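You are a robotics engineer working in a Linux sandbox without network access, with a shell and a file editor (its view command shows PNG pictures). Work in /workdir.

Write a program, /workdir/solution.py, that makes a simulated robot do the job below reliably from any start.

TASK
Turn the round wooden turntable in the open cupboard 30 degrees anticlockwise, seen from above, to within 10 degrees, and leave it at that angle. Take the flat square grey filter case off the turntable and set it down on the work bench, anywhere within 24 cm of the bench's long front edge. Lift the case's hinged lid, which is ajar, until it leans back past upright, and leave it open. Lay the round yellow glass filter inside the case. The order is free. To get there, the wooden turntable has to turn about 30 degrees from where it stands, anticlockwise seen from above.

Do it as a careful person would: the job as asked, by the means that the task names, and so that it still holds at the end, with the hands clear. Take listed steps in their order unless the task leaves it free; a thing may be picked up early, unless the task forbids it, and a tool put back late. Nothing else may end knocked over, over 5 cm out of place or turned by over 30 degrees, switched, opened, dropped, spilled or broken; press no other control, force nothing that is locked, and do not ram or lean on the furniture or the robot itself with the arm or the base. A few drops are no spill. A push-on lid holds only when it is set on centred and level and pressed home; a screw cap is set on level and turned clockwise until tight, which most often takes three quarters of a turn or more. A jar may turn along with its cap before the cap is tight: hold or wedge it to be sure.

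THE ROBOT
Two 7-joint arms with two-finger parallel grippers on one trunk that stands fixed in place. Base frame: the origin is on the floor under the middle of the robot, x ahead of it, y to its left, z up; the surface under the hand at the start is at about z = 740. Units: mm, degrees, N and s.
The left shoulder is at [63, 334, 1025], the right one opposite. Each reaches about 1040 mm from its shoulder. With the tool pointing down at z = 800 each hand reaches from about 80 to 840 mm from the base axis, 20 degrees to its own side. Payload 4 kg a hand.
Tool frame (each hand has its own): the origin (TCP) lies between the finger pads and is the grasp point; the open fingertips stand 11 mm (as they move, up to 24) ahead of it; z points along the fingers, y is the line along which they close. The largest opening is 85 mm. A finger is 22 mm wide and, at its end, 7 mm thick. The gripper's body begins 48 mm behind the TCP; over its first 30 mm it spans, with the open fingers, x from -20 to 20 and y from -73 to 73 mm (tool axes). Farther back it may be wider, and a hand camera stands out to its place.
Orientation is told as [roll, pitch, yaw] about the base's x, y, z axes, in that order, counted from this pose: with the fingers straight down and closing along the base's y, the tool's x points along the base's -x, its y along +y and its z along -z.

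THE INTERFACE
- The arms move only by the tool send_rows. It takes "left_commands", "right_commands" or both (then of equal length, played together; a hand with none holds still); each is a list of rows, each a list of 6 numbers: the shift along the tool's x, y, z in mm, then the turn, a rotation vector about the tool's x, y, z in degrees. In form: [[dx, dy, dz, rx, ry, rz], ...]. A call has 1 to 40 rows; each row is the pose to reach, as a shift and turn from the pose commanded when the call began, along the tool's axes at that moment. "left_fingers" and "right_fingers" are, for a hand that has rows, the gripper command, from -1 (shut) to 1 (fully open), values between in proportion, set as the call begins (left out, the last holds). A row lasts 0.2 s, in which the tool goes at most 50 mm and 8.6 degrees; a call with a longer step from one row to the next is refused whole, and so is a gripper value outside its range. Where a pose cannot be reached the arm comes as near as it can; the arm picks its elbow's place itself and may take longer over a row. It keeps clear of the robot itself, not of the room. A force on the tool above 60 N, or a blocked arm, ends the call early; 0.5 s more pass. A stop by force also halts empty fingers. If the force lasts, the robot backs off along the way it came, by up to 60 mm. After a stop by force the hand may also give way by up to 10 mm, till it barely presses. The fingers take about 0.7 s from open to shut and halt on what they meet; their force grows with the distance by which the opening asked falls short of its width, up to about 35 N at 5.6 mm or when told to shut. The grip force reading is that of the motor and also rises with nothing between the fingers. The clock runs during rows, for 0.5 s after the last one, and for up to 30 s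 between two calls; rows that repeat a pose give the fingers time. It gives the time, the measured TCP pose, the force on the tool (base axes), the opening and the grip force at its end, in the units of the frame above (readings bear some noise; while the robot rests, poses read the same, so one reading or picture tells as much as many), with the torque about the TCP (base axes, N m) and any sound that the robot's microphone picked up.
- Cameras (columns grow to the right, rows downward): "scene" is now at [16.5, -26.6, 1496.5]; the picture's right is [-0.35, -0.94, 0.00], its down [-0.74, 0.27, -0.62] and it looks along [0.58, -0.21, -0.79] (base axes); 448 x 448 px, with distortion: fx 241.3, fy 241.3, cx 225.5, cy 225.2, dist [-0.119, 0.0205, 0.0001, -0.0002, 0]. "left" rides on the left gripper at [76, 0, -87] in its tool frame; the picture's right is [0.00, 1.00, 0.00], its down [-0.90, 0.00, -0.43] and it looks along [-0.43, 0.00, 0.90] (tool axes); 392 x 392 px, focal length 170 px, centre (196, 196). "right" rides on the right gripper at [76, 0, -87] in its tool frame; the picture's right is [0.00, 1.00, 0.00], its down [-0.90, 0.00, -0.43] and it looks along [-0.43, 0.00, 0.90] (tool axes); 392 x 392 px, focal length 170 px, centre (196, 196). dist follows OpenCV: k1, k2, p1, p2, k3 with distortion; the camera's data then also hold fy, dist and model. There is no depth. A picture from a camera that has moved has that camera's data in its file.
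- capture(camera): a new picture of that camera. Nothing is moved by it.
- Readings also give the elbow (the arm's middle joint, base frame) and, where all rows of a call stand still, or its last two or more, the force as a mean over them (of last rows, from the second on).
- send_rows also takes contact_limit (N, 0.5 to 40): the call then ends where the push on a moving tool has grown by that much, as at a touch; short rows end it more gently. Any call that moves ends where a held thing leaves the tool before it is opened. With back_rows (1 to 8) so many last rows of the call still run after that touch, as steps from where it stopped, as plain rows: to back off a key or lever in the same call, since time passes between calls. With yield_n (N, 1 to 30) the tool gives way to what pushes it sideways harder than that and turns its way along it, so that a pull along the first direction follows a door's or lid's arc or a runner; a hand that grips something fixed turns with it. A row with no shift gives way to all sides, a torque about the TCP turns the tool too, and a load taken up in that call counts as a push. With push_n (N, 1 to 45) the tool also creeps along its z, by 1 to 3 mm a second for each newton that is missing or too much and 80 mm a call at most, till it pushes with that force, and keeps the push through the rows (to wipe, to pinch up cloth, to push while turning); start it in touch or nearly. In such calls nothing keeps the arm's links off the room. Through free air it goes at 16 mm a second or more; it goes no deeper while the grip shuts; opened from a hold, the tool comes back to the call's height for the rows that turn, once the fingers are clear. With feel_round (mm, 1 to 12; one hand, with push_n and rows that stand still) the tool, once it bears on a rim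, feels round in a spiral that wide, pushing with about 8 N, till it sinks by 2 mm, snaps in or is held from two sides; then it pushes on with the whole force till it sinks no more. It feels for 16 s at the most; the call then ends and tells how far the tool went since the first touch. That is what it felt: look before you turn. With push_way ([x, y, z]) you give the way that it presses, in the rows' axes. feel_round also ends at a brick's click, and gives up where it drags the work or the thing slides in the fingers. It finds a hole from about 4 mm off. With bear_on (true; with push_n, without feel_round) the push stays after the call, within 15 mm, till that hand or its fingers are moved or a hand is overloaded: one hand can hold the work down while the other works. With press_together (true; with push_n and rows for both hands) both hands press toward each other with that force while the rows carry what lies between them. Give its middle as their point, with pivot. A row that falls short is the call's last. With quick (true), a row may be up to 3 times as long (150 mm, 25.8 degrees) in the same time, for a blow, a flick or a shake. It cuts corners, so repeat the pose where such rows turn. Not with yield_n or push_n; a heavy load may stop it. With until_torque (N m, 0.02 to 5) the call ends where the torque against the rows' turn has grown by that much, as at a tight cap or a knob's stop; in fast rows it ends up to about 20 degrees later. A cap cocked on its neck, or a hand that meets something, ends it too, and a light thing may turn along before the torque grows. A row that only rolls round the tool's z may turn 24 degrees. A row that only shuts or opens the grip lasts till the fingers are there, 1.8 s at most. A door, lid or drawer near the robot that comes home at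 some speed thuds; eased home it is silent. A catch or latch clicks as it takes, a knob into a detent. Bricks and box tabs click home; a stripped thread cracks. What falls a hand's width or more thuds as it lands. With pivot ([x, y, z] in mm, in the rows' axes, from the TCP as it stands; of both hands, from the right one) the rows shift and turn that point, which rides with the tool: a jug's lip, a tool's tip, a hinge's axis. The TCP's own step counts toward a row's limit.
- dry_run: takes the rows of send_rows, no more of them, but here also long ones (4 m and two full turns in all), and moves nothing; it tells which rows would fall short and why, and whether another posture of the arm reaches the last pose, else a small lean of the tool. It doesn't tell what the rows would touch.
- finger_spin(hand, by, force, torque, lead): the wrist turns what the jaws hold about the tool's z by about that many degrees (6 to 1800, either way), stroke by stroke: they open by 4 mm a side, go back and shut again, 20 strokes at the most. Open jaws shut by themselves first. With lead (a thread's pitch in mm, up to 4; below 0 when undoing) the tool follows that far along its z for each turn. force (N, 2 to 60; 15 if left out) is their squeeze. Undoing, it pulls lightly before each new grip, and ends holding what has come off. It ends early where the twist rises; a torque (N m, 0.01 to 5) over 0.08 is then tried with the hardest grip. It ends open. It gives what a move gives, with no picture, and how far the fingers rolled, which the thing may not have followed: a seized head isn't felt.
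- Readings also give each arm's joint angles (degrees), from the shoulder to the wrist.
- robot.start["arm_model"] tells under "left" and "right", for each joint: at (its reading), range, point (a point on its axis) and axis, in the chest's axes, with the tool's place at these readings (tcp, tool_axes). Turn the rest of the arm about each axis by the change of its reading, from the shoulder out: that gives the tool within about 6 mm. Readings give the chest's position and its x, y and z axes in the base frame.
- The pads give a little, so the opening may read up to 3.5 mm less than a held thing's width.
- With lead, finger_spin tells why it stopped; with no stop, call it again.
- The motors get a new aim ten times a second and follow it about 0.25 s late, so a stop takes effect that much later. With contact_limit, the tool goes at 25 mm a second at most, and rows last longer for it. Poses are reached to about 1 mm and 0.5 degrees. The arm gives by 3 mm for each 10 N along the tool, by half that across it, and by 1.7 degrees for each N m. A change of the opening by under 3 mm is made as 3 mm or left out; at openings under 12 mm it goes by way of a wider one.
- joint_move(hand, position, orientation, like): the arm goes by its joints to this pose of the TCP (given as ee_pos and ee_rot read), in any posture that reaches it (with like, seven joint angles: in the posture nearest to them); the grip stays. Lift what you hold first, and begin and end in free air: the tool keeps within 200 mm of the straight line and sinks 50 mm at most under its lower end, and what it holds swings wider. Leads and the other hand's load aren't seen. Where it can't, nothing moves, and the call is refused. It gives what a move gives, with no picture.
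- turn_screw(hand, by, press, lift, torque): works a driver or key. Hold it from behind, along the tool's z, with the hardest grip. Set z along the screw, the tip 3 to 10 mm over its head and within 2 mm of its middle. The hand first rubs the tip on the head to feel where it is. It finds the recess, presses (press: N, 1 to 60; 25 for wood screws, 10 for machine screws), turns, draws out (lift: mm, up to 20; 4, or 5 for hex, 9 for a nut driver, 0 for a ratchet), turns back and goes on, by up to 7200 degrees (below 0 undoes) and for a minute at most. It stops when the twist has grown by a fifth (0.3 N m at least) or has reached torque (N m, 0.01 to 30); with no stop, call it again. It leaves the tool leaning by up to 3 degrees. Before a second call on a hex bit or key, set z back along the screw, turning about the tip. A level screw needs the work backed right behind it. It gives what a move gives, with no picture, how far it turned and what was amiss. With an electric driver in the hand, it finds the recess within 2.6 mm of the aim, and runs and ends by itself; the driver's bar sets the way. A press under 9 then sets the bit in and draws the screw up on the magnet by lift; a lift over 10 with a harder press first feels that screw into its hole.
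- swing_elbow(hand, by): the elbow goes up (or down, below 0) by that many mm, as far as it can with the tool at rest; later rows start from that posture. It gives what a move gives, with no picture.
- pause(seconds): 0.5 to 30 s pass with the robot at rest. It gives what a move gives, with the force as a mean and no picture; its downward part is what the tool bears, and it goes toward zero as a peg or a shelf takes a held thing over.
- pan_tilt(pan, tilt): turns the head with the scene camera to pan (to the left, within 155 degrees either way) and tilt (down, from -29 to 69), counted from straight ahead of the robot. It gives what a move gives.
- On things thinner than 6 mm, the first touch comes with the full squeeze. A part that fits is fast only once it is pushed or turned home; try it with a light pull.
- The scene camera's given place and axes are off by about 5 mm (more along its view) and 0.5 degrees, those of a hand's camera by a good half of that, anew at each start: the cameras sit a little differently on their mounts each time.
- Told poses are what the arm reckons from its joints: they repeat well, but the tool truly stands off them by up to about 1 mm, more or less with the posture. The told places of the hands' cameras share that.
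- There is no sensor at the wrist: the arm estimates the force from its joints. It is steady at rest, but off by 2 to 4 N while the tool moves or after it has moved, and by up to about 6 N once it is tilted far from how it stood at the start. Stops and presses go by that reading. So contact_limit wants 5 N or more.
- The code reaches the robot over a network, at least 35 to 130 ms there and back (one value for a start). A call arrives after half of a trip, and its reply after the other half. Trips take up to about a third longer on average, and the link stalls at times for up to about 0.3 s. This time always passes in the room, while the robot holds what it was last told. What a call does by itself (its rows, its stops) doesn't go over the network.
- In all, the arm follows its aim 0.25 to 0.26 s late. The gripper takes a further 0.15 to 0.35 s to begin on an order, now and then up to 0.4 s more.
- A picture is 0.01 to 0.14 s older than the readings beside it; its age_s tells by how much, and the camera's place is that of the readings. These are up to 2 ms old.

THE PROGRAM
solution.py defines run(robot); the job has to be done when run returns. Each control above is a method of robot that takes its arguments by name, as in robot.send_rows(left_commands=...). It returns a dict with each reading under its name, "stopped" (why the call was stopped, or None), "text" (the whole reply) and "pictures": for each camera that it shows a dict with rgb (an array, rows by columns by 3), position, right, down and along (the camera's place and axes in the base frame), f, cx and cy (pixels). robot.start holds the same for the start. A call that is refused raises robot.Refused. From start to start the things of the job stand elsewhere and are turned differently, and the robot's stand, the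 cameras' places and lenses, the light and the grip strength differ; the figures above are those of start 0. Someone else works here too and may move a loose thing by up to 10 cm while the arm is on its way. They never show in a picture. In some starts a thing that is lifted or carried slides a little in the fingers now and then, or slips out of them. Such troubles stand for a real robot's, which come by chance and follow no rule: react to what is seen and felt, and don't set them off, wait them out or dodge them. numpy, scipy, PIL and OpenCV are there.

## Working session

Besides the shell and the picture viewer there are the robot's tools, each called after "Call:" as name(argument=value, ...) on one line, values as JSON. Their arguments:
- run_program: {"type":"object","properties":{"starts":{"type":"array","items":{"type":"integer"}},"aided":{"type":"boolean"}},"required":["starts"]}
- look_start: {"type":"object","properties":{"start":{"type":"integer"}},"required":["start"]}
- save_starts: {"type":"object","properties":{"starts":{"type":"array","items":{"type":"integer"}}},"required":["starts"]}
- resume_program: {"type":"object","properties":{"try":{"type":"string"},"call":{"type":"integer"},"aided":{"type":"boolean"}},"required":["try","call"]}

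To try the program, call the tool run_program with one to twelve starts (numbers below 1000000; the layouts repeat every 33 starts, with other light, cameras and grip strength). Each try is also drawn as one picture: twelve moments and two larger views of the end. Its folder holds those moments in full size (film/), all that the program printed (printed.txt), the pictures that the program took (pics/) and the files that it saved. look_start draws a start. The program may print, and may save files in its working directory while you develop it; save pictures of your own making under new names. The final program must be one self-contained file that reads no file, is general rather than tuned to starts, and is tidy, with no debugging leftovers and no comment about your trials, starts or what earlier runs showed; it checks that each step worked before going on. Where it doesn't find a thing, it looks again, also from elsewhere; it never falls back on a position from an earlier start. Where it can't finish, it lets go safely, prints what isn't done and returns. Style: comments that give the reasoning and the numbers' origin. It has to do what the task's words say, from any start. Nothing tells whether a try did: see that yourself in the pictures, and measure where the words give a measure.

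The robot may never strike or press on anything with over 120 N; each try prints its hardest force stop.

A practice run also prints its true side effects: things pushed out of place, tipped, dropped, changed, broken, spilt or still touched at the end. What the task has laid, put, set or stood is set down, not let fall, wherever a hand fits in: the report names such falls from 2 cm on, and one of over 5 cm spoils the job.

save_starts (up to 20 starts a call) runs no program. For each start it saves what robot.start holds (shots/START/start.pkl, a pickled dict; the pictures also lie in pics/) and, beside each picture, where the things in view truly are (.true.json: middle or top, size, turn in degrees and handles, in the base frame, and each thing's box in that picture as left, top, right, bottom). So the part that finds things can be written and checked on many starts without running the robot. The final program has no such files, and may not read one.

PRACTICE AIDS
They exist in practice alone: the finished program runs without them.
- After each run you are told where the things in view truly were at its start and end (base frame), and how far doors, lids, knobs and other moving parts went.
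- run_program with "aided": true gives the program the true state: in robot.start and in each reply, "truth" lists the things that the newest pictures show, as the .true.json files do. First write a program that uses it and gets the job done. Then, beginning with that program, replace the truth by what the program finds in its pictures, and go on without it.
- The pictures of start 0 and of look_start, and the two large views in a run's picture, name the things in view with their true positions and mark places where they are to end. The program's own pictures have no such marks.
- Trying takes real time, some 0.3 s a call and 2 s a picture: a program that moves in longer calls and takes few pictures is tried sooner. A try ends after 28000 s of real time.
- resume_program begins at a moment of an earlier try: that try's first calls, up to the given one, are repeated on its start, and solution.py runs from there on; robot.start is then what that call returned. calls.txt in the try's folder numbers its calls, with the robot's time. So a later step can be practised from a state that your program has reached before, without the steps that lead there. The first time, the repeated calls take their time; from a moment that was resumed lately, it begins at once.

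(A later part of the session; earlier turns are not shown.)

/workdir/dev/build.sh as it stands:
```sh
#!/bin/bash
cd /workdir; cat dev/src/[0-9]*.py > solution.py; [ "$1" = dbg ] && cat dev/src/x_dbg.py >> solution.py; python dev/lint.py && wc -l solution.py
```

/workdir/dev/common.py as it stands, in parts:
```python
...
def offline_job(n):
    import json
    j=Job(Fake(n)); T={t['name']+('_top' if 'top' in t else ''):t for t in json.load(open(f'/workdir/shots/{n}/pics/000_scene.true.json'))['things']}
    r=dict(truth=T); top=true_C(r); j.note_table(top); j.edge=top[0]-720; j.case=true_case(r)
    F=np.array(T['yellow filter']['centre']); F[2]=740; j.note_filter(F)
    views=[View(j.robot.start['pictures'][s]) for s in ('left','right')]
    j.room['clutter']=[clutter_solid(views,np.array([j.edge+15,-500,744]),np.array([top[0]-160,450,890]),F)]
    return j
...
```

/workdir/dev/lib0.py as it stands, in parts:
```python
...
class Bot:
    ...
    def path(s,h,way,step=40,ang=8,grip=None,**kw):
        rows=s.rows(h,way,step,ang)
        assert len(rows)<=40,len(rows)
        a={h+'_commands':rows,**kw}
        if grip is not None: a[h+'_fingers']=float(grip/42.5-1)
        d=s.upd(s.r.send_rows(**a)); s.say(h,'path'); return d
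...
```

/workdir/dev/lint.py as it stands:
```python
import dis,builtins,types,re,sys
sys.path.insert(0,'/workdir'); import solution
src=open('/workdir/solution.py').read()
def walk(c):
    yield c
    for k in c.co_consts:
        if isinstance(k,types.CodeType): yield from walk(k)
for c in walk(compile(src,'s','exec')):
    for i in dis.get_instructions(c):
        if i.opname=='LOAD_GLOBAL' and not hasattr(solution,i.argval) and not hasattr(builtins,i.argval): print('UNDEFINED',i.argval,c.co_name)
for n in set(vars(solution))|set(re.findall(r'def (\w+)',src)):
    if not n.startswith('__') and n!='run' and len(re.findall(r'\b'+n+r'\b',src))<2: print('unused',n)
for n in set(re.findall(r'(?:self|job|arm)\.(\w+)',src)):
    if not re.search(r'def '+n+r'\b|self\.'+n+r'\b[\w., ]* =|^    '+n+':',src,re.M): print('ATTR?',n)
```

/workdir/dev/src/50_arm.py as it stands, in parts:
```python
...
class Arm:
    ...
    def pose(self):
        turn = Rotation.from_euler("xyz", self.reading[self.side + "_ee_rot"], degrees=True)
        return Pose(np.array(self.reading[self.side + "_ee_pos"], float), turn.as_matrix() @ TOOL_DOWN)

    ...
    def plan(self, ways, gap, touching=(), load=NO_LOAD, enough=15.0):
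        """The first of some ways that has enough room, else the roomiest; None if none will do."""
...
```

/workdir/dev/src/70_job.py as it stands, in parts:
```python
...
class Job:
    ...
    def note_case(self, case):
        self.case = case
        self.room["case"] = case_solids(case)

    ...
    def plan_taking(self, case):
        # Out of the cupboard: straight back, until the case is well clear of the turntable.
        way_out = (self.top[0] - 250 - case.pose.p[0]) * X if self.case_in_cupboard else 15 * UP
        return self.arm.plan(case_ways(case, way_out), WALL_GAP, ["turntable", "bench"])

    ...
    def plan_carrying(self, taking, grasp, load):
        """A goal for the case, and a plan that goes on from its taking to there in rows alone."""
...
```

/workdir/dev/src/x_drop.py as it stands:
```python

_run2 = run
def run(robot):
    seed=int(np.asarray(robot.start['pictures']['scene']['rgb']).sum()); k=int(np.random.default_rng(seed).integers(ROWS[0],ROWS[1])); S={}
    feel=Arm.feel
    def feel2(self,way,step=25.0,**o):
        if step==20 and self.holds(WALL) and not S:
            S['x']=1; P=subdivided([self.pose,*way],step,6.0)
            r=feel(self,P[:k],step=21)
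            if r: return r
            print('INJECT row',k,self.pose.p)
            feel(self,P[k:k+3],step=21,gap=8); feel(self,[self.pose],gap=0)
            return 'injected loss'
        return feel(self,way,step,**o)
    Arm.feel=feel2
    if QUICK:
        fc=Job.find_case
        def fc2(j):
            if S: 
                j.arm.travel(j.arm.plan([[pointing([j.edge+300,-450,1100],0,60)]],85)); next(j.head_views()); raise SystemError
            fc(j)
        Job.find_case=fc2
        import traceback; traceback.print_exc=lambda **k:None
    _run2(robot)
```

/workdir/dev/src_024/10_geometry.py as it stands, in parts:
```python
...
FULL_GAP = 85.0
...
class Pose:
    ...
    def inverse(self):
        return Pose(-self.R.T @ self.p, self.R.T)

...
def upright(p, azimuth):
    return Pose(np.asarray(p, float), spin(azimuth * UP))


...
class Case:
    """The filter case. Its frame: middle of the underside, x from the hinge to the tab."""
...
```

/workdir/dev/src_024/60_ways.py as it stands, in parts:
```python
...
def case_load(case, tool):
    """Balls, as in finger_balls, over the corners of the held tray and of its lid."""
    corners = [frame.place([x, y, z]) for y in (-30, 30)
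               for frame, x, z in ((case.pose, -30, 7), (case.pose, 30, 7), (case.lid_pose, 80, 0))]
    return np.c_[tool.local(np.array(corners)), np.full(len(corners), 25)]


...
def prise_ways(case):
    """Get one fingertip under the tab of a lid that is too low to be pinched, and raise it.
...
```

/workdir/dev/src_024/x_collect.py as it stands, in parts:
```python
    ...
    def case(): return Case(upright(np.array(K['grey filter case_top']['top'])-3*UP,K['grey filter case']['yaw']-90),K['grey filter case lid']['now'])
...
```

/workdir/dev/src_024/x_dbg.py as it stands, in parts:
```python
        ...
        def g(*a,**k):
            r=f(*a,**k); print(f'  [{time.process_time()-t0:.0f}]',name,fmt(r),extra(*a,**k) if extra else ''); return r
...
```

Call:
run_program(starts=[0,1,2,3,4,5,6,7,8,9,14,16], aided=true)

```text
start 0: the program ran to its end; ended at 95 s after 43 calls; force stops 0; side effects: filter case was dropped, not set down; grey filter case was let fall 17 cm into its place; picture: runs/025_start0/film.png
truly, at the start (base frame, mm): wooden turntable middle [910.0, -190.0, 973.0], turned to -0.0 degrees (shut 0.0, open 360.0); grey filter case middle [834.0, -85.0, 990.0], turned -135.0 degrees; bench front strip top [315.0, 0.0, 740.0], turned -90.0 degrees; grey filter case lid middle [838.0, -88.0, 1020.0], turned to 24.6 degrees (shut 0.0, open 125.0); yellow filter middle [250.0, 65.0, 743.0], turned 54.0 degrees; grey filter case top [835.0, -85.0, 986.0], turned -135.0 degrees; wide-angle lens front cap middle [482.0, 68.0, 841.0], turned -70.0 degrees; wide-angle lens focus ring middle [482.0, 68.0, 804.0], turned to 0.0 degrees (shut 0.0, open 120.0); cupboard wing latch middle [540.0, -545.0, 1172.0], turned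 to 90.0 degrees (shut 0.0, open 90.0); wide-angle lens middle [482.0, 68.0, 792.0], turned -70.0 degrees; ultra-wide lens front cap middle [480.0, -70.0, 799.0], turned -115.0 degrees
truly, at the end (base frame, mm): wooden turntable middle [910.0, -190.0, 973.0], turned to 29.6 degrees (shut 0.0, open 360.0); grey filter case middle [545.0, -213.0, 747.0], turned -124.0 degrees; bench front strip top [315.0, 0.0, 740.0], turned -90.0 degrees; grey filter case lid middle [548.0, -215.0, 775.0], turned to 22.2 degrees (shut 0.0, open 125.0); yellow filter middle [250.0, 65.0, 743.0], turned 54.0 degrees; grey filter case top [546.0, -213.0, 743.0], turned -124.0 degrees; cupboard wing latch middle [540.0, -545.0, 1172.0], turned to 90.0 degrees (shut 0.0, open 90.0); right cupboard door middle [646.0, -455.0, 990.0], turned to 128.0 degrees (shut 0.0, open 128.0); camera battery middle [506.0, -591.0, 750.0], turned -70.0 degrees; camera lens cap middle [612.0, -688.0, 772.0], turned -90.0 degrees; compact camera middle [655.0, -691.0, 775.0], turned -90.0 degrees; small lens hood middle [515.0, -735.0, 757.0], turned -80.0 degrees
truly, parts that move: wooden turntable turns from 0 (shut) to 360 (open) degrees: -0 at the start, -0 to 29.6 on the way, 29.6 at the end; grey filter case lid turns from 0 (shut) to 125 (open) degrees: 24.6 at the start, 22.2 to 24.6 on the way, 22.2 at the end; wide-angle lens focus ring turns from 0 (shut) to 120 (open) degrees: 0 at the start, 0 to 0 on the way, 0 at the end; cupboard wing latch turns from 0 (shut) to 90 (open) degrees: 90 at the start, 90 to 90 on the way, 90 at the end; right cupboard door turns from 0 (shut) to 128 (open) degrees: 128 at the start, 128 to 128 on the way, 128 at the end; telephoto lens aperture ring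 turns from 0 (shut) to 51 (open) degrees: 0 at the start, 0 to 0 on the way, 0 at the end; portrait lens focus ring turns from 0 (shut) to 120 (open) degrees: 0 at the start, 0 to 0 on the way, 0 at the end; telephoto lens focus ring turns from 0 (shut) to 120 (open) degrees: 0 at the start, 0 to 0 on the way, 0 at the end
INJECT row 7 [ 612.  -169.7 1023.7]
setting the case on the bench: injected loss

start 1: the program ran to its end; ended at 95 s after 46 calls; force stops 0; side effects: filter case was dropped, not set down; grey filter case was let fall 19 cm into its place; picture: runs/025_start1/film.png
truly, at the start (base frame, mm): wooden turntable middle [960.0, -240.0, 973.0], turned to -0.0 degrees (shut 0.0, open 360.0); grey filter case middle [884.0, -134.0, 990.0], turned -135.0 degrees; bench front strip top [365.0, -50.0, 740.0], turned -90.0 degrees; grey filter case lid middle [888.0, -138.0, 1020.0], turned to 24.6 degrees (shut 0.0, open 125.0); yellow filter middle [300.0, 59.0, 743.0], turned -58.0 degrees; grey filter case top [885.0, -135.0, 986.0], turned -135.0 degrees; wide-angle lens front cap middle [532.0, 18.0, 841.0], turned -70.0 degrees
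truly, at the end (base frame, mm): wooden turntable middle [960.0, -240.0, 973.0], turned to 29.3 degrees (shut 0.0, open 360.0); grey filter case middle [591.0, -266.0, 747.0], turned -125.0 degrees; bench front strip top [365.0, -50.0, 740.0], turned -90.0 degrees; grey filter case lid middle [594.0, -268.0, 774.0], turned to 21.1 degrees (shut 0.0, open 125.0); yellow filter middle [300.0, 59.0, 743.0], turned -58.0 degrees; grey filter case top [592.0, -267.0, 743.0], turned -125.0 degrees; right cupboard door middle [696.0, -505.0, 990.0], turned to 128.0 degrees (shut 0.0, open 128.0); camera battery middle [556.0, -640.0, 750.0], turned -70.0 degrees; rear lens cap middle [930.0, -300.0, 1242.0], turned -90.0 degrees; telephoto lens aperture ring middle [930.0, -300.0, 1256.0], turned to 0.0 degrees (shut 0.0, open 51.0); ultra-wide lens front cap middle [530.0, -120.0, 799.0], turned -115.0 degrees
truly, parts that move: wooden turntable turns from 0 (shut) to 360 (open) degrees: -0 at the start, -0 to 29.3 on the way, 29.3 at the end; grey filter case lid turns from 0 (shut) to 125 (open) degrees: 24.6 at the start, 21.1 to 24.6 on the way, 21.1 at the end; cupboard wing latch turns from 0 (shut) to 90 (open) degrees: 90 at the start, 90 to 90 on the way, 90 at the end; ultra-wide lens focus ring turns from 0 (shut) to 120 (open) degrees: 0 at the start, 0 to 0 on the way, 0 at the end; wide-angle lens focus ring turns from 0 (shut) to 120 (open) degrees: 0 at the start, 0 to 0 on the way, 0 at the end; reportage lens focus ring turns from 0 (shut) to 120 (open) degrees: 0 at the start, 0 to 0 on the way, 0 at the end; left cupboard door turns from 0 (shut) to 125 (open) degrees: 0 at the start, 0 to 0 on the way, 0 at the end; telephoto lens aperture ring turns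 from 0 (shut) to 51 (open) degrees: 0 at the start, 0 to 0 on the way, 0 at the end
INJECT row 11 [ 658.7 -241.7  966.1]
setting the case on the bench: injected loss

start 2: the program ran to its end; ended at 97 s after 44 calls; force stops 0; side effects: filter case was dropped, not set down; grey filter case was let fall 12 cm into its place; picture: runs/025_start2/film.png
truly, at the start (base frame, mm): wooden turntable middle [910.0, -140.0, 973.0], turned to -0.0 degrees (shut 0.0, open 360.0); grey filter case middle [834.0, -35.0, 990.0], turned -135.0 degrees; bench front strip top [315.0, 50.0, 740.0], turned -90.0 degrees; grey filter case lid middle [838.0, -38.0, 1020.0], turned to 24.6 degrees (shut 0.0, open 125.0); yellow filter middle [234.0, 153.0, 743.0], turned 10.0 degrees; grey filter case top [835.0, -35.0, 986.0], turned -135.0 degrees; wide-angle lens front cap middle [482.0, 118.0, 841.0], turned -70.0 degrees; cupboard wing latch middle [540.0, -495.0, 1172.0], turned to 90.0 degrees (shut 0.0, open 90.0); wide-angle lens focus ring middle [482.0, 118.0, 804.0], turned to 0.0 degrees (shut 0.0, open 120.0); wide-angle lens middle [482.0, 118.0, 792.0], turned -70.0 degrees; ultra-wide lens front cap middle [480.0, -20.0, 799.0], turned -115.0 degrees
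truly, at the end (base frame, mm): wooden turntable middle [910.0, -140.0, 973.0], turned to 29.2 degrees (shut 0.0, open 360.0); grey filter case middle [616.0, -179.0, 747.0], turned -94.0 degrees; bench front strip top [315.0, 50.0, 740.0], turned -90.0 degrees; grey filter case lid middle [623.0, -179.0, 779.0], turned to 28.3 degrees (shut 0.0, open 125.0); yellow filter middle [234.0, 153.0, 743.0], turned 10.0 degrees; grey filter case top [617.0, -179.0, 743.0], turned -94.0 degrees; ultra-wide lens front cap middle [480.0, -20.0, 799.0], turned -115.0 degrees; right cupboard door middle [646.0, -405.0, 990.0], turned to 128.0 degrees (shut 0.0, open 128.0); ultra-wide lens focus ring middle [480.0, -20.0, 787.0], turned to 0.0 degrees (shut 0.0, open 120.0); ultra-wide lens middle [480.0, -20.0, 771.0], turned -115.0 degrees; ultra-wide lens aperture ring middle [480.0, -20.0, 760.0], turned to 0.0 degrees (shut 0.0, open 51.0); reportage lens front cap middle [572.0, 50.0, 829.0], turned -82.0 degrees; camera battery middle [506.0, -541.0, 750.0], turned -70.0 degrees; wide-angle lens front cap middle [482.0, 118.0, 841.0], turned -70.0 degrees
truly, parts that move: wooden turntable turns from 0 (shut) to 360 (open) degrees: -0 at the start, -0 to 29.2 on the way, 29.2 at the end; grey filter case lid turns from 0 (shut) to 125 (open) degrees: 24.6 at the start, 24.5 to 28.3 on the way, 28.3 at the end; cupboard wing latch turns from 0 (shut) to 90 (open) degrees: 90 at the start, 90 to 90 on the way, 90 at the end; wide-angle lens focus ring turns from 0 (shut) to 120 (open) degrees: 0 at the start, 0 to 0 on the way, 0 at the end; right cupboard door turns from 0 (shut) to 128 (open) degrees: 128 at the start, 128 to 128 on the way, 128 at the end; telephoto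 lens aperture ring turns from 0 (shut) to 51 (open) degrees: 0 at the start, 0 to 0 on the way, 0 at the end; ultra-wide lens focus ring turns from 0 (shut) to 120 (open) degrees: 0 at the start, 0 to 0 on the way, 0 at the end; ultra-wide lens aperture ring turns from 0 (shut) to 51 (open) degrees: 0 at the start, 0 to 0 on the way, 0 at the end
INJECT row 15 [ 604.1 -168.   909.1]
setting the case on the bench: injected loss
setting the case on the bench: there is no free way for the arm
setting the case on the bench: there is no free way for the arm
setting the case on the bench: there is no free way for the arm
setting the case on the bench: there is no free way for the arm
Not done: setting the case on the bench, opening the lid, laying the filter in the case

start 3: the program ran to its end; ended at 96 s after 43 calls; force stops 0; side effects: filter case was dropped, not set down; picture: runs/025_start3/film.png
truly, at the start (base frame, mm): wooden turntable middle [960.0, -190.0, 973.0], turned to -0.0 degrees (shut 0.0, open 360.0); grey filter case middle [884.0, -85.0, 990.0], turned -135.0 degrees; bench front strip top [365.0, 0.0, 740.0], turned -90.0 degrees; grey filter case lid middle [888.0, -88.0, 1020.0], turned to 24.6 degrees (shut 0.0, open 125.0); yellow filter middle [336.0, 115.0, 743.0], turned -27.0 degrees; grey filter case top [885.0, -85.0, 986.0], turned -135.0 degrees; wide-angle lens front cap middle [532.0, 68.0, 841.0], turned -70.0 degrees; wide-angle lens focus ring middle [532.0, 68.0, 804.0], turned to 0.0 degrees (shut 0.0, open 120.0); wide-angle lens middle [532.0, 68.0, 792.0], turned -70.0 degrees
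truly, at the end (base frame, mm): wooden turntable middle [960.0, -190.0, 973.0], turned to 29.9 degrees (shut 0.0, open 360.0); grey filter case middle [688.0, -219.0, 747.0], turned 20.0 degrees; bench front strip top [365.0, 0.0, 740.0], turned -90.0 degrees; grey filter case lid middle [688.0, -217.0, 768.0], turned to 13.3 degrees (shut 0.0, open 125.0); yellow filter middle [336.0, 115.0, 743.0], turned -27.0 degrees; grey filter case top [688.0, -218.0, 743.0], turned 20.0 degrees; cupboard wing latch middle [590.0, -545.0, 1172.0], turned to 90.0 degrees (shut 0.0, open 90.0); right cupboard door middle [696.0, -455.0, 990.0], turned to 128.0 degrees (shut 0.0, open 128.0); camera battery middle [556.0, -591.0, 750.0], turned -70.0 degrees; camera lens cap middle [662.0, -688.0, 772.0], turned -90.0 degrees; compact camera middle [705.0, -691.0, 775.0], turned -90.0 degrees; small lens hood middle [565.0, -735.0, 757.0], turned -80.0 degrees
truly, parts that move: wooden turntable turns from 0 (shut) to 360 (open) degrees: -0 at the start, -0 to 29.9 on the way, 29.9 at the end; grey filter case lid turns from 0 (shut) to 125 (open) degrees: 24.6 at the start, 13.3 to 27.8 on the way, 13.3 at the end; wide-angle lens focus ring turns from 0 (shut) to 120 (open) degrees: 0 at the start, 0 to 0 on the way, 0 at the end; cupboard wing latch turns from 0 (shut) to 90 (open) degrees: 90 at the start, 90 to 90 on the way, 90 at the end; right cupboard door turns from 0 (shut) to 128 (open) degrees: 128 at the start, 128 to 128 on the way, 128 at the end; telephoto lens aperture ring turns from 0 (shut) to 51 (open) degrees: 0 at the start, 0 to 0 on the way, 0 at the end; portrait lens focus ring turns from 0 (shut) to 120 (open) degrees: 0 at the start, 0 to 0 on the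 way, 0 at the end; telephoto lens focus ring turns from 0 (shut) to 120 (open) degrees: 0 at the start, 0 to 0 on the way, 0 at the end
INJECT row 7 [ 662.2 -168.3 1024.1]
setting the case on the bench: injected loss

start 4: the program ran to its end; ended at 95 s after 45 calls; force stops 0; side effects: filter case tipped; filter case was dropped, not set down; grey filter case was let fall 17 cm into its place; picture: runs/025_start4/film.png
truly, at the start (base frame, mm): wooden turntable middle [960.0, -240.0, 973.0], turned to -0.0 degrees (shut 0.0, open 360.0); grey filter case middle [884.0, -135.0, 990.0], turned -135.0 degrees; bench front strip top [365.0, -50.0, 740.0], turned -90.0 degrees; grey filter case lid middle [888.0, -138.0, 1020.0], turned to 24.6 degrees (shut 0.0, open 125.0); yellow filter middle [414.0, 63.0, 743.0], turned -134.0 degrees; grey filter case top [885.0, -135.0, 986.0], turned -135.0 degrees; wide-angle lens front cap middle [532.0, 18.0, 841.0], turned -70.0 degrees; wide-angle lens focus ring middle [532.0, 18.0, 804.0], turned to 0.0 degrees (shut 0.0, open 120.0); wide-angle lens middle [532.0, 18.0, 792.0], turned -70.0 degrees
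truly, at the end (base frame, mm): wooden turntable middle [960.0, -239.0, 973.0], turned to 31.2 degrees (shut 0.0, open 360.0); grey filter case middle [753.0, -133.0, 754.0], turned 6.0 degrees; bench front strip top [365.0, -50.0, 740.0], turned -90.0 degrees; grey filter case lid middle [753.0, -132.0, 742.0], turned to 2.6 degrees (shut 0.0, open 125.0); yellow filter middle [414.0, 63.0, 743.0], turned -134.0 degrees; grey filter case top [753.0, -134.0, 758.0], turned 6.0 degrees; right cupboard door middle [696.0, -505.0, 990.0], turned to 128.0 degrees (shut 0.0, open 128.0); camera battery middle [556.0, -641.0, 750.0], turned -70.0 degrees; rear lens cap middle [930.0, -300.0, 1242.0], turned -90.0 degrees; telephoto lens aperture ring middle [930.0, -300.0, 1256.0], turned to 0.0 degrees (shut 0.0, open 51.0); ultra-wide lens front cap middle [530.0, -120.0, 799.0], turned -115.0 degrees
truly, parts that move: wooden turntable turns from 0 (shut) to 360 (open) degrees: -0 at the start, -0 to 31.2 on the way, 31.2 at the end; grey filter case lid turns from 0 (shut) to 125 (open) degrees: 24.6 at the start, 2.6 to 24.6 on the way, 2.6 at the end; wide-angle lens focus ring turns from 0 (shut) to 120 (open) degrees: 0 at the start, 0 to 0 on the way, 0 at the end; cupboard wing latch turns from 0 (shut) to 90 (open) degrees: 90 at the start, 90 to 90 on the way, 90 at the end; right cupboard door turns from 0 (shut) to 128 (open) degrees: 128 at the start, 128 to 128 on the way, 128 at the end; ultra-wide lens focus ring turns from 0 (shut) to 120 (open) degrees: 0 at the start, 0 to 0 on the way, 0 at the end; reportage lens focus ring turns from 0 (shut) to 120 (open) degrees: 0 at the start, 0 to 0 on the way, 0 at the end; ultra-wide lens aperture ring turns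 from 0 (shut) to 51 (open) degrees: 0 at the start, 0 to 0 on the way, 0 at the end
INJECT row 7 [ 665.  -221.7 1024.6]
setting the case on the bench: injected loss

start 5: the program ran to its end; ended at 98 s after 43 calls; force stops 0; side effects: filter case was dropped, not set down; grey filter case was let fall 13 cm into its place; picture: runs/025_start5/film.png
truly, at the start (base frame, mm): wooden turntable middle [910.0, -190.0, 973.0], turned to -0.0 degrees (shut 0.0, open 360.0); grey filter case middle [834.0, -85.0, 990.0], turned -135.0 degrees; bench front strip top [315.0, 0.0, 740.0], turned -90.0 degrees; grey filter case lid middle [838.0, -88.0, 1020.0], turned to 24.6 degrees (shut 0.0, open 125.0); yellow filter middle [313.0, 110.0, 743.0], turned 78.0 degrees; grey filter case top [835.0, -85.0, 986.0], turned -135.0 degrees; wide-angle lens front cap middle [482.0, 68.0, 841.0], turned -70.0 degrees; wide-angle lens focus ring middle [482.0, 68.0, 804.0], turned to 0.0 degrees (shut 0.0, open 120.0); cupboard wing latch middle [540.0, -545.0, 1172.0], turned to 90.0 degrees (shut 0.0, open 90.0); wide-angle lens middle [482.0, 68.0, 792.0], turned -70.0 degrees; ultra-wide lens front cap middle [480.0, -70.0, 799.0], turned -115.0 degrees
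truly, at the end (base frame, mm): wooden turntable middle [910.0, -190.0, 973.0], turned to 29.6 degrees (shut 0.0, open 360.0); grey filter case middle [563.0, -355.0, 747.0], turned 89.0 degrees; bench front strip top [315.0, 0.0, 740.0], turned -90.0 degrees; grey filter case lid middle [561.0, -355.0, 770.0], turned to 16.6 degrees (shut 0.0, open 125.0); yellow filter middle [313.0, 110.0, 743.0], turned 78.0 degrees; grey filter case top [562.0, -355.0, 743.0], turned 89.0 degrees; cupboard wing latch middle [540.0, -545.0, 1172.0], turned to 90.0 degrees (shut 0.0, open 90.0); right cupboard door middle [646.0, -455.0, 990.0], turned to 128.0 degrees (shut 0.0, open 128.0); camera battery middle [506.0, -591.0, 750.0], turned -70.0 degrees; camera lens cap middle [612.0, -688.0, 772.0], turned -90.0 degrees; compact camera middle [655.0, -691.0, 775.0], turned -90.0 degrees; small lens hood middle [515.0, -735.0, 757.0], turned -80.0 degrees
truly, parts that move: wooden turntable turns from 0 (shut) to 360 (open) degrees: -0 at the start, -0 to 29.6 on the way, 29.6 at the end; grey filter case lid turns from 0 (shut) to 125 (open) degrees: 24.6 at the start, 16.6 to 31.6 on the way, 16.6 at the end; wide-angle lens focus ring turns from 0 (shut) to 120 (open) degrees: 0 at the start, 0 to 0 on the way, 0 at the end; cupboard wing latch turns from 0 (shut) to 90 (open) degrees: 90 at the start, 90 to 90 on the way, 90 at the end; right cupboard door turns from 0 (shut) to 128 (open) degrees: 128 at the start, 128 to 128 on the way, 128 at the end; telephoto lens aperture ring turns from 0 (shut) to 51 (open) degrees: 0 at the start, 0 to 0 on the way, 0 at the end; ultra-wide lens focus ring turns from 0 (shut) to 120 (open) degrees: 0 at the start, 0 to 0 on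 the way, 0 at the end; telephoto lens focus ring turns from 0 (shut) to 120 (open) degrees: 0 at the start, 0 to 0 on the way, 0 at the end
INJECT row 7 [ 614.7 -170.6 1023.6]
setting the case on the bench: injected loss

start 6: the program ran to its end; ended at 95 s after 44 calls; force stops 0; side effects: filter case tipped; filter case was dropped, not set down; picture: runs/025_start6/film.png
truly, at the start (base frame, mm): wooden turntable middle [910.0, -190.0, 973.0], turned to -0.0 degrees (shut 0.0, open 360.0); grey filter case middle [834.0, -85.0, 990.0], turned -135.0 degrees; bench front strip top [315.0, 0.0, 740.0], turned -90.0 degrees; grey filter case lid middle [838.0, -88.0, 1020.0], turned to 24.6 degrees (shut 0.0, open 125.0); yellow filter middle [286.0, 96.0, 743.0], turned -161.0 degrees; grey filter case top [835.0, -85.0, 986.0], turned -135.0 degrees; wide-angle lens front cap middle [482.0, 68.0, 841.0], turned -70.0 degrees; wide-angle lens focus ring middle [482.0, 68.0, 804.0], turned to 0.0 degrees (shut 0.0, open 120.0); wide-angle lens middle [482.0, 68.0, 792.0], turned -70.0 degrees
truly, at the end (base frame, mm): wooden turntable middle [910.0, -190.0, 973.0], turned to 28.9 degrees (shut 0.0, open 360.0); grey filter case middle [574.0, -154.0, 754.0], turned -23.0 degrees; bench front strip top [315.0, 0.0, 740.0], turned -90.0 degrees; grey filter case lid middle [574.0, -153.0, 742.0], turned to 2.6 degrees (shut 0.0, open 125.0); yellow filter middle [286.0, 96.0, 743.0], turned -161.0 degrees; grey filter case top [574.0, -155.0, 758.0], turned -23.0 degrees; cupboard wing latch middle [540.0, -545.0, 1172.0], turned to 90.0 degrees (shut 0.0, open 90.0); right cupboard door middle [646.0, -455.0, 990.0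], turned to 128.0 degrees (shut 0.0, open 128.0); camera battery middle [506.0, -591.0, 750.0], turned -70.0 degrees; compact camera middle [655.0, -691.0, 775.0], turned -90.0 degrees; small lens hood middle [515.0, -735.0, 757.0], turned -80.0 degrees
truly, parts that move: wooden turntable turns from 0 (shut) to 360 (open) degrees: -0 at the start, -0 to 28.9 on the way, 28.9 at the end; grey filter case lid turns from 0 (shut) to 125 (open) degrees: 24.6 at the start, 2.6 to 24.6 on the way, 2.6 at the end; wide-angle lens focus ring turns from 0 (shut) to 120 (open) degrees: 0 at the start, 0 to 0 on the way, 0 at the end; right cupboard door turns from 0 (shut) to 128 (open) degrees: 128 at the start, 128 to 128 on the way, 128 at the end; cupboard wing latch turns from 0 (shut) to 90 (open) degrees: 90 at the start, 90 to 90 on the way, 90 at the end; telephoto lens aperture ring turns from 0 (shut) to 51 (open) degrees: 0 at the start, 0 to 0 on the way, 0 at the end; telephoto lens focus ring turns from 0 (shut) to 120 (open) degrees: 0 at the start, 0 to 0 on the way, 0 at the end; macro lens aperture ring turns from 0 (shut) to 60 (open) degrees: 0 at the start, 0 to 0 on the way, 0 at the end
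INJECT row 10 [ 608.5 -184.8  981.1]
setting the case on the bench: injected loss

start 7: the program ran to its end; ended at 97 s after 43 calls; force stops 0; side effects: filter case was dropped, not set down; grey filter case was let fall 18 cm into its place; picture: runs/025_start7/film.png
truly, at the start (base frame, mm): wooden turntable middle [910.0, -240.0, 973.0], turned to -0.0 degrees (shut 0.0, open 360.0); grey filter case middle [834.0, -135.0, 990.0], turned -135.0 degrees; bench front strip top [315.0, -50.0, 740.0], turned -90.0 degrees; grey filter case lid middle [838.0, -138.0, 1020.0], turned to 24.6 degrees (shut 0.0, open 125.0); yellow filter middle [346.0, 39.0, 743.0], turned 44.0 degrees; grey filter case top [835.0, -135.0, 986.0], turned -135.0 degrees; wide-angle lens front cap middle [482.0, 18.0, 841.0], turned -70.0 degrees; wide-angle lens focus ring middle [482.0, 18.0, 804.0], turned to 0.0 degrees (shut 0.0, open 120.0); wide-angle lens middle [482.0, 18.0, 792.0], turned -70.0 degrees; reportage lens front cap middle [572.0, -50.0, 829.0], turned -82.0 degrees; ultra-wide lens front cap middle [480.0, -120.0, 799.0], turned -115.0 degrees
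truly, at the end (base frame, mm): wooden turntable middle [910.0, -240.0, 973.0], turned to 30.1 degrees (shut 0.0, open 360.0); grey filter case middle [619.0, -290.0, 747.0], turned -68.0 degrees; bench front strip top [315.0, -50.0, 740.0], turned -90.0 degrees; grey filter case lid middle [622.0, -288.0, 773.0], turned to 19.7 degrees (shut 0.0, open 125.0); yellow filter middle [346.0, 39.0, 743.0], turned 44.0 degrees; grey filter case top [620.0, -289.0, 743.0], turned -68.0 degrees; right cupboard door middle [646.0, -505.0, 990.0], turned to 128.0 degrees (shut 0.0, open 128.0); camera battery middle [506.0, -641.0, 750.0], turned -70.0 degrees; rear lens cap middle [880.0, -300.0, 1242.0], turned -90.0 degrees; ultra-wide lens front cap middle [480.0, -120.0, 799.0], turned -115.0 degrees
truly, parts that move: wooden turntable turns from 0 (shut) to 360 (open) degrees: -0 at the start, -0 to 30.1 on the way, 30.1 at the end; grey filter case lid turns from 0 (shut) to 125 (open) degrees: 24.6 at the start, 19.7 to 24.6 on the way, 19.7 at the end; wide-angle lens focus ring turns from 0 (shut) to 120 (open) degrees: 0 at the start, 0 to 0 on the way, 0 at the end; cupboard wing latch turns from 0 (shut) to 90 (open) degrees: 90 at the start, 90 to 90 on the way, 90 at the end; right cupboard door turns from 0 (shut) to 128 (open) degrees: 128 at the start, 128 to 128 on the way, 128 at the end; portrait lens focus ring turns from 0 (shut) to 120 (open) degrees: 0 at the start, 0 to 0 on the way, 0 at the end; ultra-wide lens focus ring turns from 0 (shut) to 120 (open) degrees: 0 at the start, 0 to 0 on the way, 0 at the end; telephoto lens aperture ring turns from 0 (shut) to 51 (open) degrees: 0 at the start, 0 to 0 on the way, 0 at the end
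INJECT row 8 [ 613.  -222.2 1008.5]
setting the case on the bench: injected loss

start 8: the program ran to its end; ended at 93 s after 43 calls; force stops 0; side effects: filter case was dropped, not set down; grey filter case was let fall 16 cm into its place; picture: runs/025_start8/film.png
truly, at the start (base frame, mm): wooden turntable middle [910.0, -190.0, 973.0], turned to -0.0 degrees (shut 0.0, open 360.0); grey filter case middle [834.0, -85.0, 990.0], turned -135.0 degrees; bench front strip top [315.0, 0.0, 740.0], turned -90.0 degrees; grey filter case lid middle [838.0, -88.0, 1020.0], turned to 24.6 degrees (shut 0.0, open 125.0); yellow filter middle [260.0, 101.0, 743.0], turned -91.0 degrees; grey filter case top [835.0, -85.0, 986.0], turned -135.0 degrees; wide-angle lens front cap middle [482.0, 68.0, 841.0], turned -70.0 degrees; wide-angle lens focus ring middle [482.0, 68.0, 804.0], turned to 0.0 degrees (shut 0.0, open 120.0); wide-angle lens middle [482.0, 68.0, 792.0], turned -70.0 degrees; cupboard wing latch middle [540.0, -545.0, 1172.0], turned to 90.0 degrees (shut 0.0, open 90.0); ultra-wide lens front cap middle [480.0, -70.0, 799.0], turned -115.0 degrees; reportage lens front cap middle [572.0, 0.0, 829.0], turned -82.0 degrees
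truly, at the end (base frame, mm): wooden turntable middle [910.0, -190.0, 973.0], turned to 28.7 degrees (shut 0.0, open 360.0); grey filter case middle [555.0, -227.0, 747.0], turned -116.0 degrees; bench front strip top [315.0, 0.0, 740.0], turned -90.0 degrees; grey filter case lid middle [558.0, -228.0, 771.0], turned to 17.4 degrees (shut 0.0, open 125.0); yellow filter middle [260.0, 101.0, 743.0], turned -91.0 degrees; grey filter case top [556.0, -228.0, 743.0], turned -116.0 degrees; cupboard wing latch middle [540.0, -545.0, 1172.0], turned to 90.0 degrees (shut 0.0, open 90.0); right cupboard door middle [646.0, -455.0, 990.0], turned to 128.0 degrees (shut 0.0, open 128.0); camera battery middle [506.0, -591.0, 750.0], turned -70.0 degrees; camera lens cap middle [612.0, -688.0, 772.0], turned -90.0 degrees; compact camera middle [655.0, -691.0, 775.0], turned -90.0 degrees; small lens hood middle [515.0, -735.0, 757.0], turned -80.0 degrees
truly, parts that move: wooden turntable turns from 0 (shut) to 360 (open) degrees: -0 at the start, -0 to 28.7 on the way, 28.7 at the end; grey filter case lid turns from 0 (shut) to 125 (open) degrees: 24.6 at the start, 17.4 to 24.6 on the way, 17.4 at the end; wide-angle lens focus ring turns from 0 (shut) to 120 (open) degrees: 0 at the start, 0 to 0 on the way, 0 at the end; cupboard wing latch turns from 0 (shut) to 90 (open) degrees: 90 at the start, 90 to 90 on the way, 90 at the end; right cupboard door turns from 0 (shut) to 128 (open) degrees: 128 at the start, 128 to 128 on the way, 128 at the end; telephoto lens aperture ring turns from 0 (shut) to 51 (open) degrees: 0 at the start, 0 to 0 on the way, 0 at the end; ultra-wide lens focus ring turns from 0 (shut) to 120 (open) degrees: 0 at the start, 0 to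 0 on the way, 0 at the end; telephoto lens focus ring turns from 0 (shut) to 120 (open) degrees: 0 at the start, 0 to 0 on the way, 0 at the end
INJECT row 11 [ 604.6 -190.   965.7]
setting the case on the bench: injected loss

start 9: the program ran to its end; ended at 96 s after 43 calls; force stops 0; side effects: filter case was dropped, not set down; grey filter case was let fall 7 cm into its place; picture: runs/025_start9/film.png
truly, at the start (base frame, mm): wooden turntable middle [910.0, -140.0, 973.0], turned to -0.0 degrees (shut 0.0, open 360.0); grey filter case middle [834.0, -35.0, 990.0], turned -135.0 degrees; bench front strip top [315.0, 50.0, 740.0], turned -90.0 degrees; grey filter case lid middle [838.0, -38.0, 1020.0], turned to 24.6 degrees (shut 0.0, open 125.0); yellow filter middle [285.0, 156.0, 743.0], turned 175.0 degrees; grey filter case top [835.0, -35.0, 986.0], turned -135.0 degrees; wide-angle lens front cap middle [482.0, 118.0, 841.0], turned -70.0 degrees; cupboard wing latch middle [540.0, -495.0, 1172.0], turned to 90.0 degrees (shut 0.0, open 90.0); wide-angle lens focus ring middle [482.0, 118.0, 804.0], turned to 0.0 degrees (shut 0.0, open 120.0); wide-angle lens middle [482.0, 118.0, 792.0], turned -70.0 degrees; reportage lens front cap middle [572.0, 50.0, 829.0], turned -82.0 degrees; ultra-wide lens front cap middle [480.0, -20.0, 799.0], turned -115.0 degrees
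truly, at the end (base frame, mm): wooden turntable middle [910.0, -140.0, 973.0], turned to 29.5 degrees (shut 0.0, open 360.0); grey filter case middle [649.0, -151.0, 747.0], turned -79.0 degrees; bench front strip top [315.0, 50.0, 740.0], turned -90.0 degrees; grey filter case lid middle [669.0, -148.0, 795.0], turned to 53.4 degrees (shut 0.0, open 125.0); yellow filter middle [285.0, 156.0, 743.0], turned 175.0 degrees; grey filter case top [649.0, -151.0, 743.0], turned -79.0 degrees; ultra-wide lens front cap middle [480.0, -20.0, 799.0], turned -115.0 degrees; right cupboard door middle [646.0, -405.0, 990.0], turned to 128.0 degrees (shut 0.0, open 128.0); ultra-wide lens focus ring middle [480.0, -20.0, 787.0], turned to 0.0 degrees (shut 0.0, open 120.0); ultra-wide lens middle [480.0, -20.0, 771.0], turned -115.0 degrees; ultra-wide lens aperture ring middle [480.0, -20.0, 760.0], turned to 0.0 degrees (shut 0.0, open 51.0); reportage lens front cap middle [572.0, 50.0, 829.0], turned -82.0 degrees; camera battery middle [506.0, -541.0, 750.0], turned -70.0 degrees; wide-angle lens front cap middle [482.0, 118.0, 841.0], turned -70.0 degrees
truly, parts that move: wooden turntable turns from 0 (shut) to 360 (open) degrees: -0 at the start, -0 to 29.5 on the way, 29.5 at the end; grey filter case lid turns from 0 (shut) to 125 (open) degrees: 24.6 at the start, 24.5 to 53.4 on the way, 53.4 at the end; cupboard wing latch turns from 0 (shut) to 90 (open) degrees: 90 at the start, 90 to 90 on the way, 90 at the end; wide-angle lens focus ring turns from 0 (shut) to 120 (open) degrees: 0 at the start, 0 to 0 on the way, 0 at the end; right cupboard door turns from 0 (shut) to 128 (open) degrees: 128 at the start, 128 to 128 on the way, 128 at the end; telephoto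 lens aperture ring turns from 0 (shut) to 51 (open) degrees: 0 at the start, 0 to 0 on the way, 0 at the end; telephoto lens focus ring turns from 0 (shut) to 120 (open) degrees: 0 at the start, 0 to 0 on the way, 0 at the end; portrait lens focus ring turns from 0 (shut) to 120 (open) degrees: 0 at the start, 0 to 0 on the way, 0 at the end
INJECT row 17 [ 601.8 -178.9  881. ]
setting the case on the bench: injected loss
setting the case on the bench: there is no free way for the arm
setting the case on the bench: there is no free way for the arm
setting the case on the bench: there is no free way for the arm
setting the case on the bench: there is no free way for the arm
Not done: setting the case on the bench, opening the lid, laying the filter in the case

start 14: the program ran to its end; ended at 94 s after 44 calls; force stops 0; side effects: filter case was dropped, not set down; grey filter case was let fall 12 cm into its place; picture: runs/025_start14/film.png
truly, at the start (base frame, mm): wooden turntable middle [910.0, -190.0, 973.0], turned to -0.0 degrees (shut 0.0, open 360.0); grey filter case middle [822.0, -103.0, 990.0], turned -81.0 degrees; bench front strip top [315.0, 0.0, 740.0], turned -90.0 degrees; grey filter case lid middle [827.0, -103.0, 1020.0], turned to 24.6 degrees (shut 0.0, open 125.0); yellow filter middle [327.0, 82.0, 743.0], turned -137.0 degrees; grey filter case top [823.0, -103.0, 986.0], turned -81.0 degrees; wide-angle lens front cap middle [482.0, 68.0, 841.0], turned -70.0 degrees; wide-angle lens focus ring middle [482.0, 68.0, 804.0], turned to 0.0 degrees (shut 0.0, open 120.0); wide-angle lens middle [482.0, 68.0, 792.0], turned -70.0 degrees; cupboard wing latch middle [540.0, -545.0, 1172.0], turned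 to 90.0 degrees (shut 0.0, open 90.0); reportage lens front cap middle [572.0, 0.0, 829.0], turned -82.0 degrees; ultra-wide lens front cap middle [480.0, -70.0, 799.0], turned -115.0 degrees
truly, at the end (base frame, mm): wooden turntable middle [910.0, -190.0, 973.0], turned to 28.9 degrees (shut 0.0, open 360.0); grey filter case middle [540.0, -167.0, 747.0], turned -50.0 degrees; bench front strip top [315.0, 0.0, 740.0], turned -90.0 degrees; grey filter case lid middle [544.0, -163.0, 778.0], turned to 25.8 degrees (shut 0.0, open 125.0); yellow filter middle [327.0, 82.0, 743.0], turned -137.0 degrees; grey filter case top [541.0, -166.0, 743.0], turned -50.0 degrees; cupboard wing latch middle [540.0, -545.0, 1172.0], turned to 90.0 degrees (shut 0.0, open 90.0); right cupboard door middle [646.0, -455.0, 990.0], turned to 128.0 degrees (shut 0.0, open 128.0); camera battery middle [506.0, -591.0, 750.0], turned -70.0 degrees; camera lens cap middle [612.0, -688.0, 772.0], turned -90.0 degrees; compact camera middle [655.0, -691.0, 775.0], turned -90.0 degrees; small lens hood middle [515.0, -735.0, 757.0], turned -80.0 degrees
truly, parts that move: wooden turntable turns from 0 (shut) to 360 (open) degrees: -0 at the start, -0 to 28.9 on the way, 28.9 at the end; grey filter case lid turns from 0 (shut) to 125 (open) degrees: 24.6 at the start, 24.5 to 25.8 on the way, 25.8 at the end; wide-angle lens focus ring turns from 0 (shut) to 120 (open) degrees: 0 at the start, 0 to 0 on the way, 0 at the end; cupboard wing latch turns from 0 (shut) to 90 (open) degrees: 90 at the start, 90 to 90 on the way, 90 at the end; right cupboard door turns from 0 (shut) to 128 (open) degrees: 128 at the start, 128 to 128 on the way, 128 at the end; telephoto lens aperture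 ring turns from 0 (shut) to 51 (open) degrees: 0 at the start, 0 to 0 on the way, 0 at the end; ultra-wide lens focus ring turns from 0 (shut) to 120 (open) degrees: 0 at the start, 0 to 0 on the way, 0 at the end; telephoto lens focus ring turns from 0 (shut) to 120 (open) degrees: 0 at the start, 0 to 0 on the way, 0 at the end
INJECT row 16 [ 593.4 -149.4  909.2]
setting the case on the bench: injected loss

start 16: the program ran to its end; ended at 115 s after 44 calls; force stops 0; side effects: filter case was dropped, not set down; grey filter case was let fall 17 cm into its place; picture: runs/025_start16/film.png
truly, at the start (base frame, mm): wooden turntable middle [910.0, -190.0, 973.0], turned to -0.0 degrees (shut 0.0, open 360.0); grey filter case middle [832.0, -114.0, 990.0], turned 45.0 degrees; bench front strip top [315.0, 0.0, 740.0], turned -90.0 degrees; grey filter case lid middle [828.0, -110.0, 1020.0], turned to 24.6 degrees (shut 0.0, open 125.0); yellow filter middle [360.0, 55.0, 743.0], turned -128.0 degrees; grey filter case top [831.0, -113.0, 986.0], turned 45.0 degrees; wide-angle lens front cap middle [482.0, 68.0, 841.0], turned -70.0 degrees; wide-angle lens focus ring middle [482.0, 68.0, 804.0], turned to 0.0 degrees (shut 0.0, open 120.0); wide-angle lens middle [482.0, 68.0, 792.0], turned -70.0 degrees
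truly, at the end (base frame, mm): wooden turntable middle [911.0, -188.0, 973.0], turned to -13.1 degrees (shut 0.0, open 360.0); grey filter case middle [610.0, -285.0, 747.0], turned 16.0 degrees; bench front strip top [315.0, 0.0, 740.0], turned -90.0 degrees; grey filter case lid middle [609.0, -282.0, 770.0], turned to 16.8 degrees (shut 0.0, open 125.0); yellow filter middle [360.0, 55.0, 743.0], turned -128.0 degrees; grey filter case top [610.0, -284.0, 743.0], turned 16.0 degrees; cupboard wing latch middle [540.0, -545.0, 1172.0], turned to 90.0 degrees (shut 0.0, open 90.0); right cupboard door middle [646.0, -455.0, 990.0], turned to 128.0 degrees (shut 0.0, open 128.0); camera battery middle [506.0, -591.0, 750.0], turned -70.0 degrees; camera lens cap middle [612.0, -688.0, 772.0], turned -90.0 degrees; compact camera middle [655.0, -691.0, 775.0], turned -90.0 degrees; small lens hood middle [515.0, -735.0, 757.0], turned -80.0 degrees
truly, parts that move: wooden turntable turns from 0 (shut) to 360 (open) degrees: -0 at the start, -13.6 to -0 on the way, -13.1 at the end; grey filter case lid turns from 0 (shut) to 125 (open) degrees: 24.6 at the start, 16.8 to 24.6 on the way, 16.8 at the end; wide-angle lens focus ring turns from 0 (shut) to 120 (open) degrees: 0 at the start, 0 to 0 on the way, 0 at the end; right cupboard door turns from 0 (shut) to 128 (open) degrees: 128 at the start, 128 to 128 on the way, 128 at the end; cupboard wing latch turns from 0 (shut) to 90 (open) degrees: 90 at the start, 90 to 90 on the way, 90 at the end; ultra-wide lens focus ring turns from 0 (shut) to 120 (open) degrees: 0 at the start, 0 to 0 on the way, 0 at the end; telephoto lens aperture ring turns from 0 (shut) to 51 (open) degrees: 0 at the start, 0 to 0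 on the way, 0 at the end; macro lens aperture ring turns from 0 (shut) to 60 (open) degrees: 0 at the start, 0 to 0 on the way, 0 at the end
INJECT row 17 [ 631.5 -229.3  945.7]
setting the case on the bench: injected loss
```

```bash
cd /workdir && cat > dev/landings.py <<'E'
# layout, x, y, yaw, lid  (own injected drops of run 025)
LAND=[(0,545,-213,-124,22),(1,591,-266,-125,21),(2,616,-179,-94,28),(3,688,-219,20,13),(5,563,-355,89,17),(7,619,-290,-68,20),(8,555,-227,-116,17),(9,649,-151,-79,53),(14,540,-167,-50,26),(16,610,-285,16,17)]
E
cat > dev/t_land.py <<'E'
import sys; sys.path.insert(0,'dev')
from common import *
from landings import *
for n,x,y,yaw,lid in LAND:
    j=offline_job(n); j.note_case(Case(upright([x,y,740],yaw-90),lid)); t=time.time()
    pr=j.arm.plan(prise_ways(j.case),FULL_GAP,["bench","case","turntable"],enough=8) if lid<21 else 'n/a'
    j.note_case(replace(j.case,lid=max(lid,25))); j.room.pop('case'); tk=j.plan_taking(j.case); res=None
    if tk:
        grasp=j.case.pose.inverse()@tk.way[3]; load=case_load(j.case,tk.way[3])
        try: g,p=j.plan_carrying(tk.way,grasp,load); res=(g.pose.p,round(g.facing),round(p.spare))
        except Trouble as e: res=str(e)
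    print(n,'prise',pr if pr in (None,'n/a') else round(pr.spare),'take',tk and round(tk.spare),res,f'{time.time()-t:.0f}s',flush=True)
E
timeout 570 python dev/t_land.py
```

```text
0 prise n/a take 18 there is no free place for the case 39s
1 prise n/a take 17 there is no free place for the case 33s
2 prise n/a take 6 (array([ 340., -230.,  740.]), 90, 6) 4s
3 prise 8 take 11 (array([ 390., -290.,  740.]), -150, 10) 9s
5 prise 8 take 5 there is no free place for the case 65s
7 prise 7 take 2 (array([ 340., -230.,  740.]), -90, 2) 4s
8 prise 15 take 18 (array([ 340., -470.,  740.]), 165, 18) 30s
9 prise n/a take None None 0s
14 prise n/a take None None 0s
16 prise 1 take None None 1s
```

```bash
cd /workdir && dev/build.sh dbg && cat dev/src/x_drop.py >> solution.py && echo 'ROWS=(7,19); QUICK=False' >> solution.py
```

```text
ATTR? get
ATTR? pop
1471 solution.py
```

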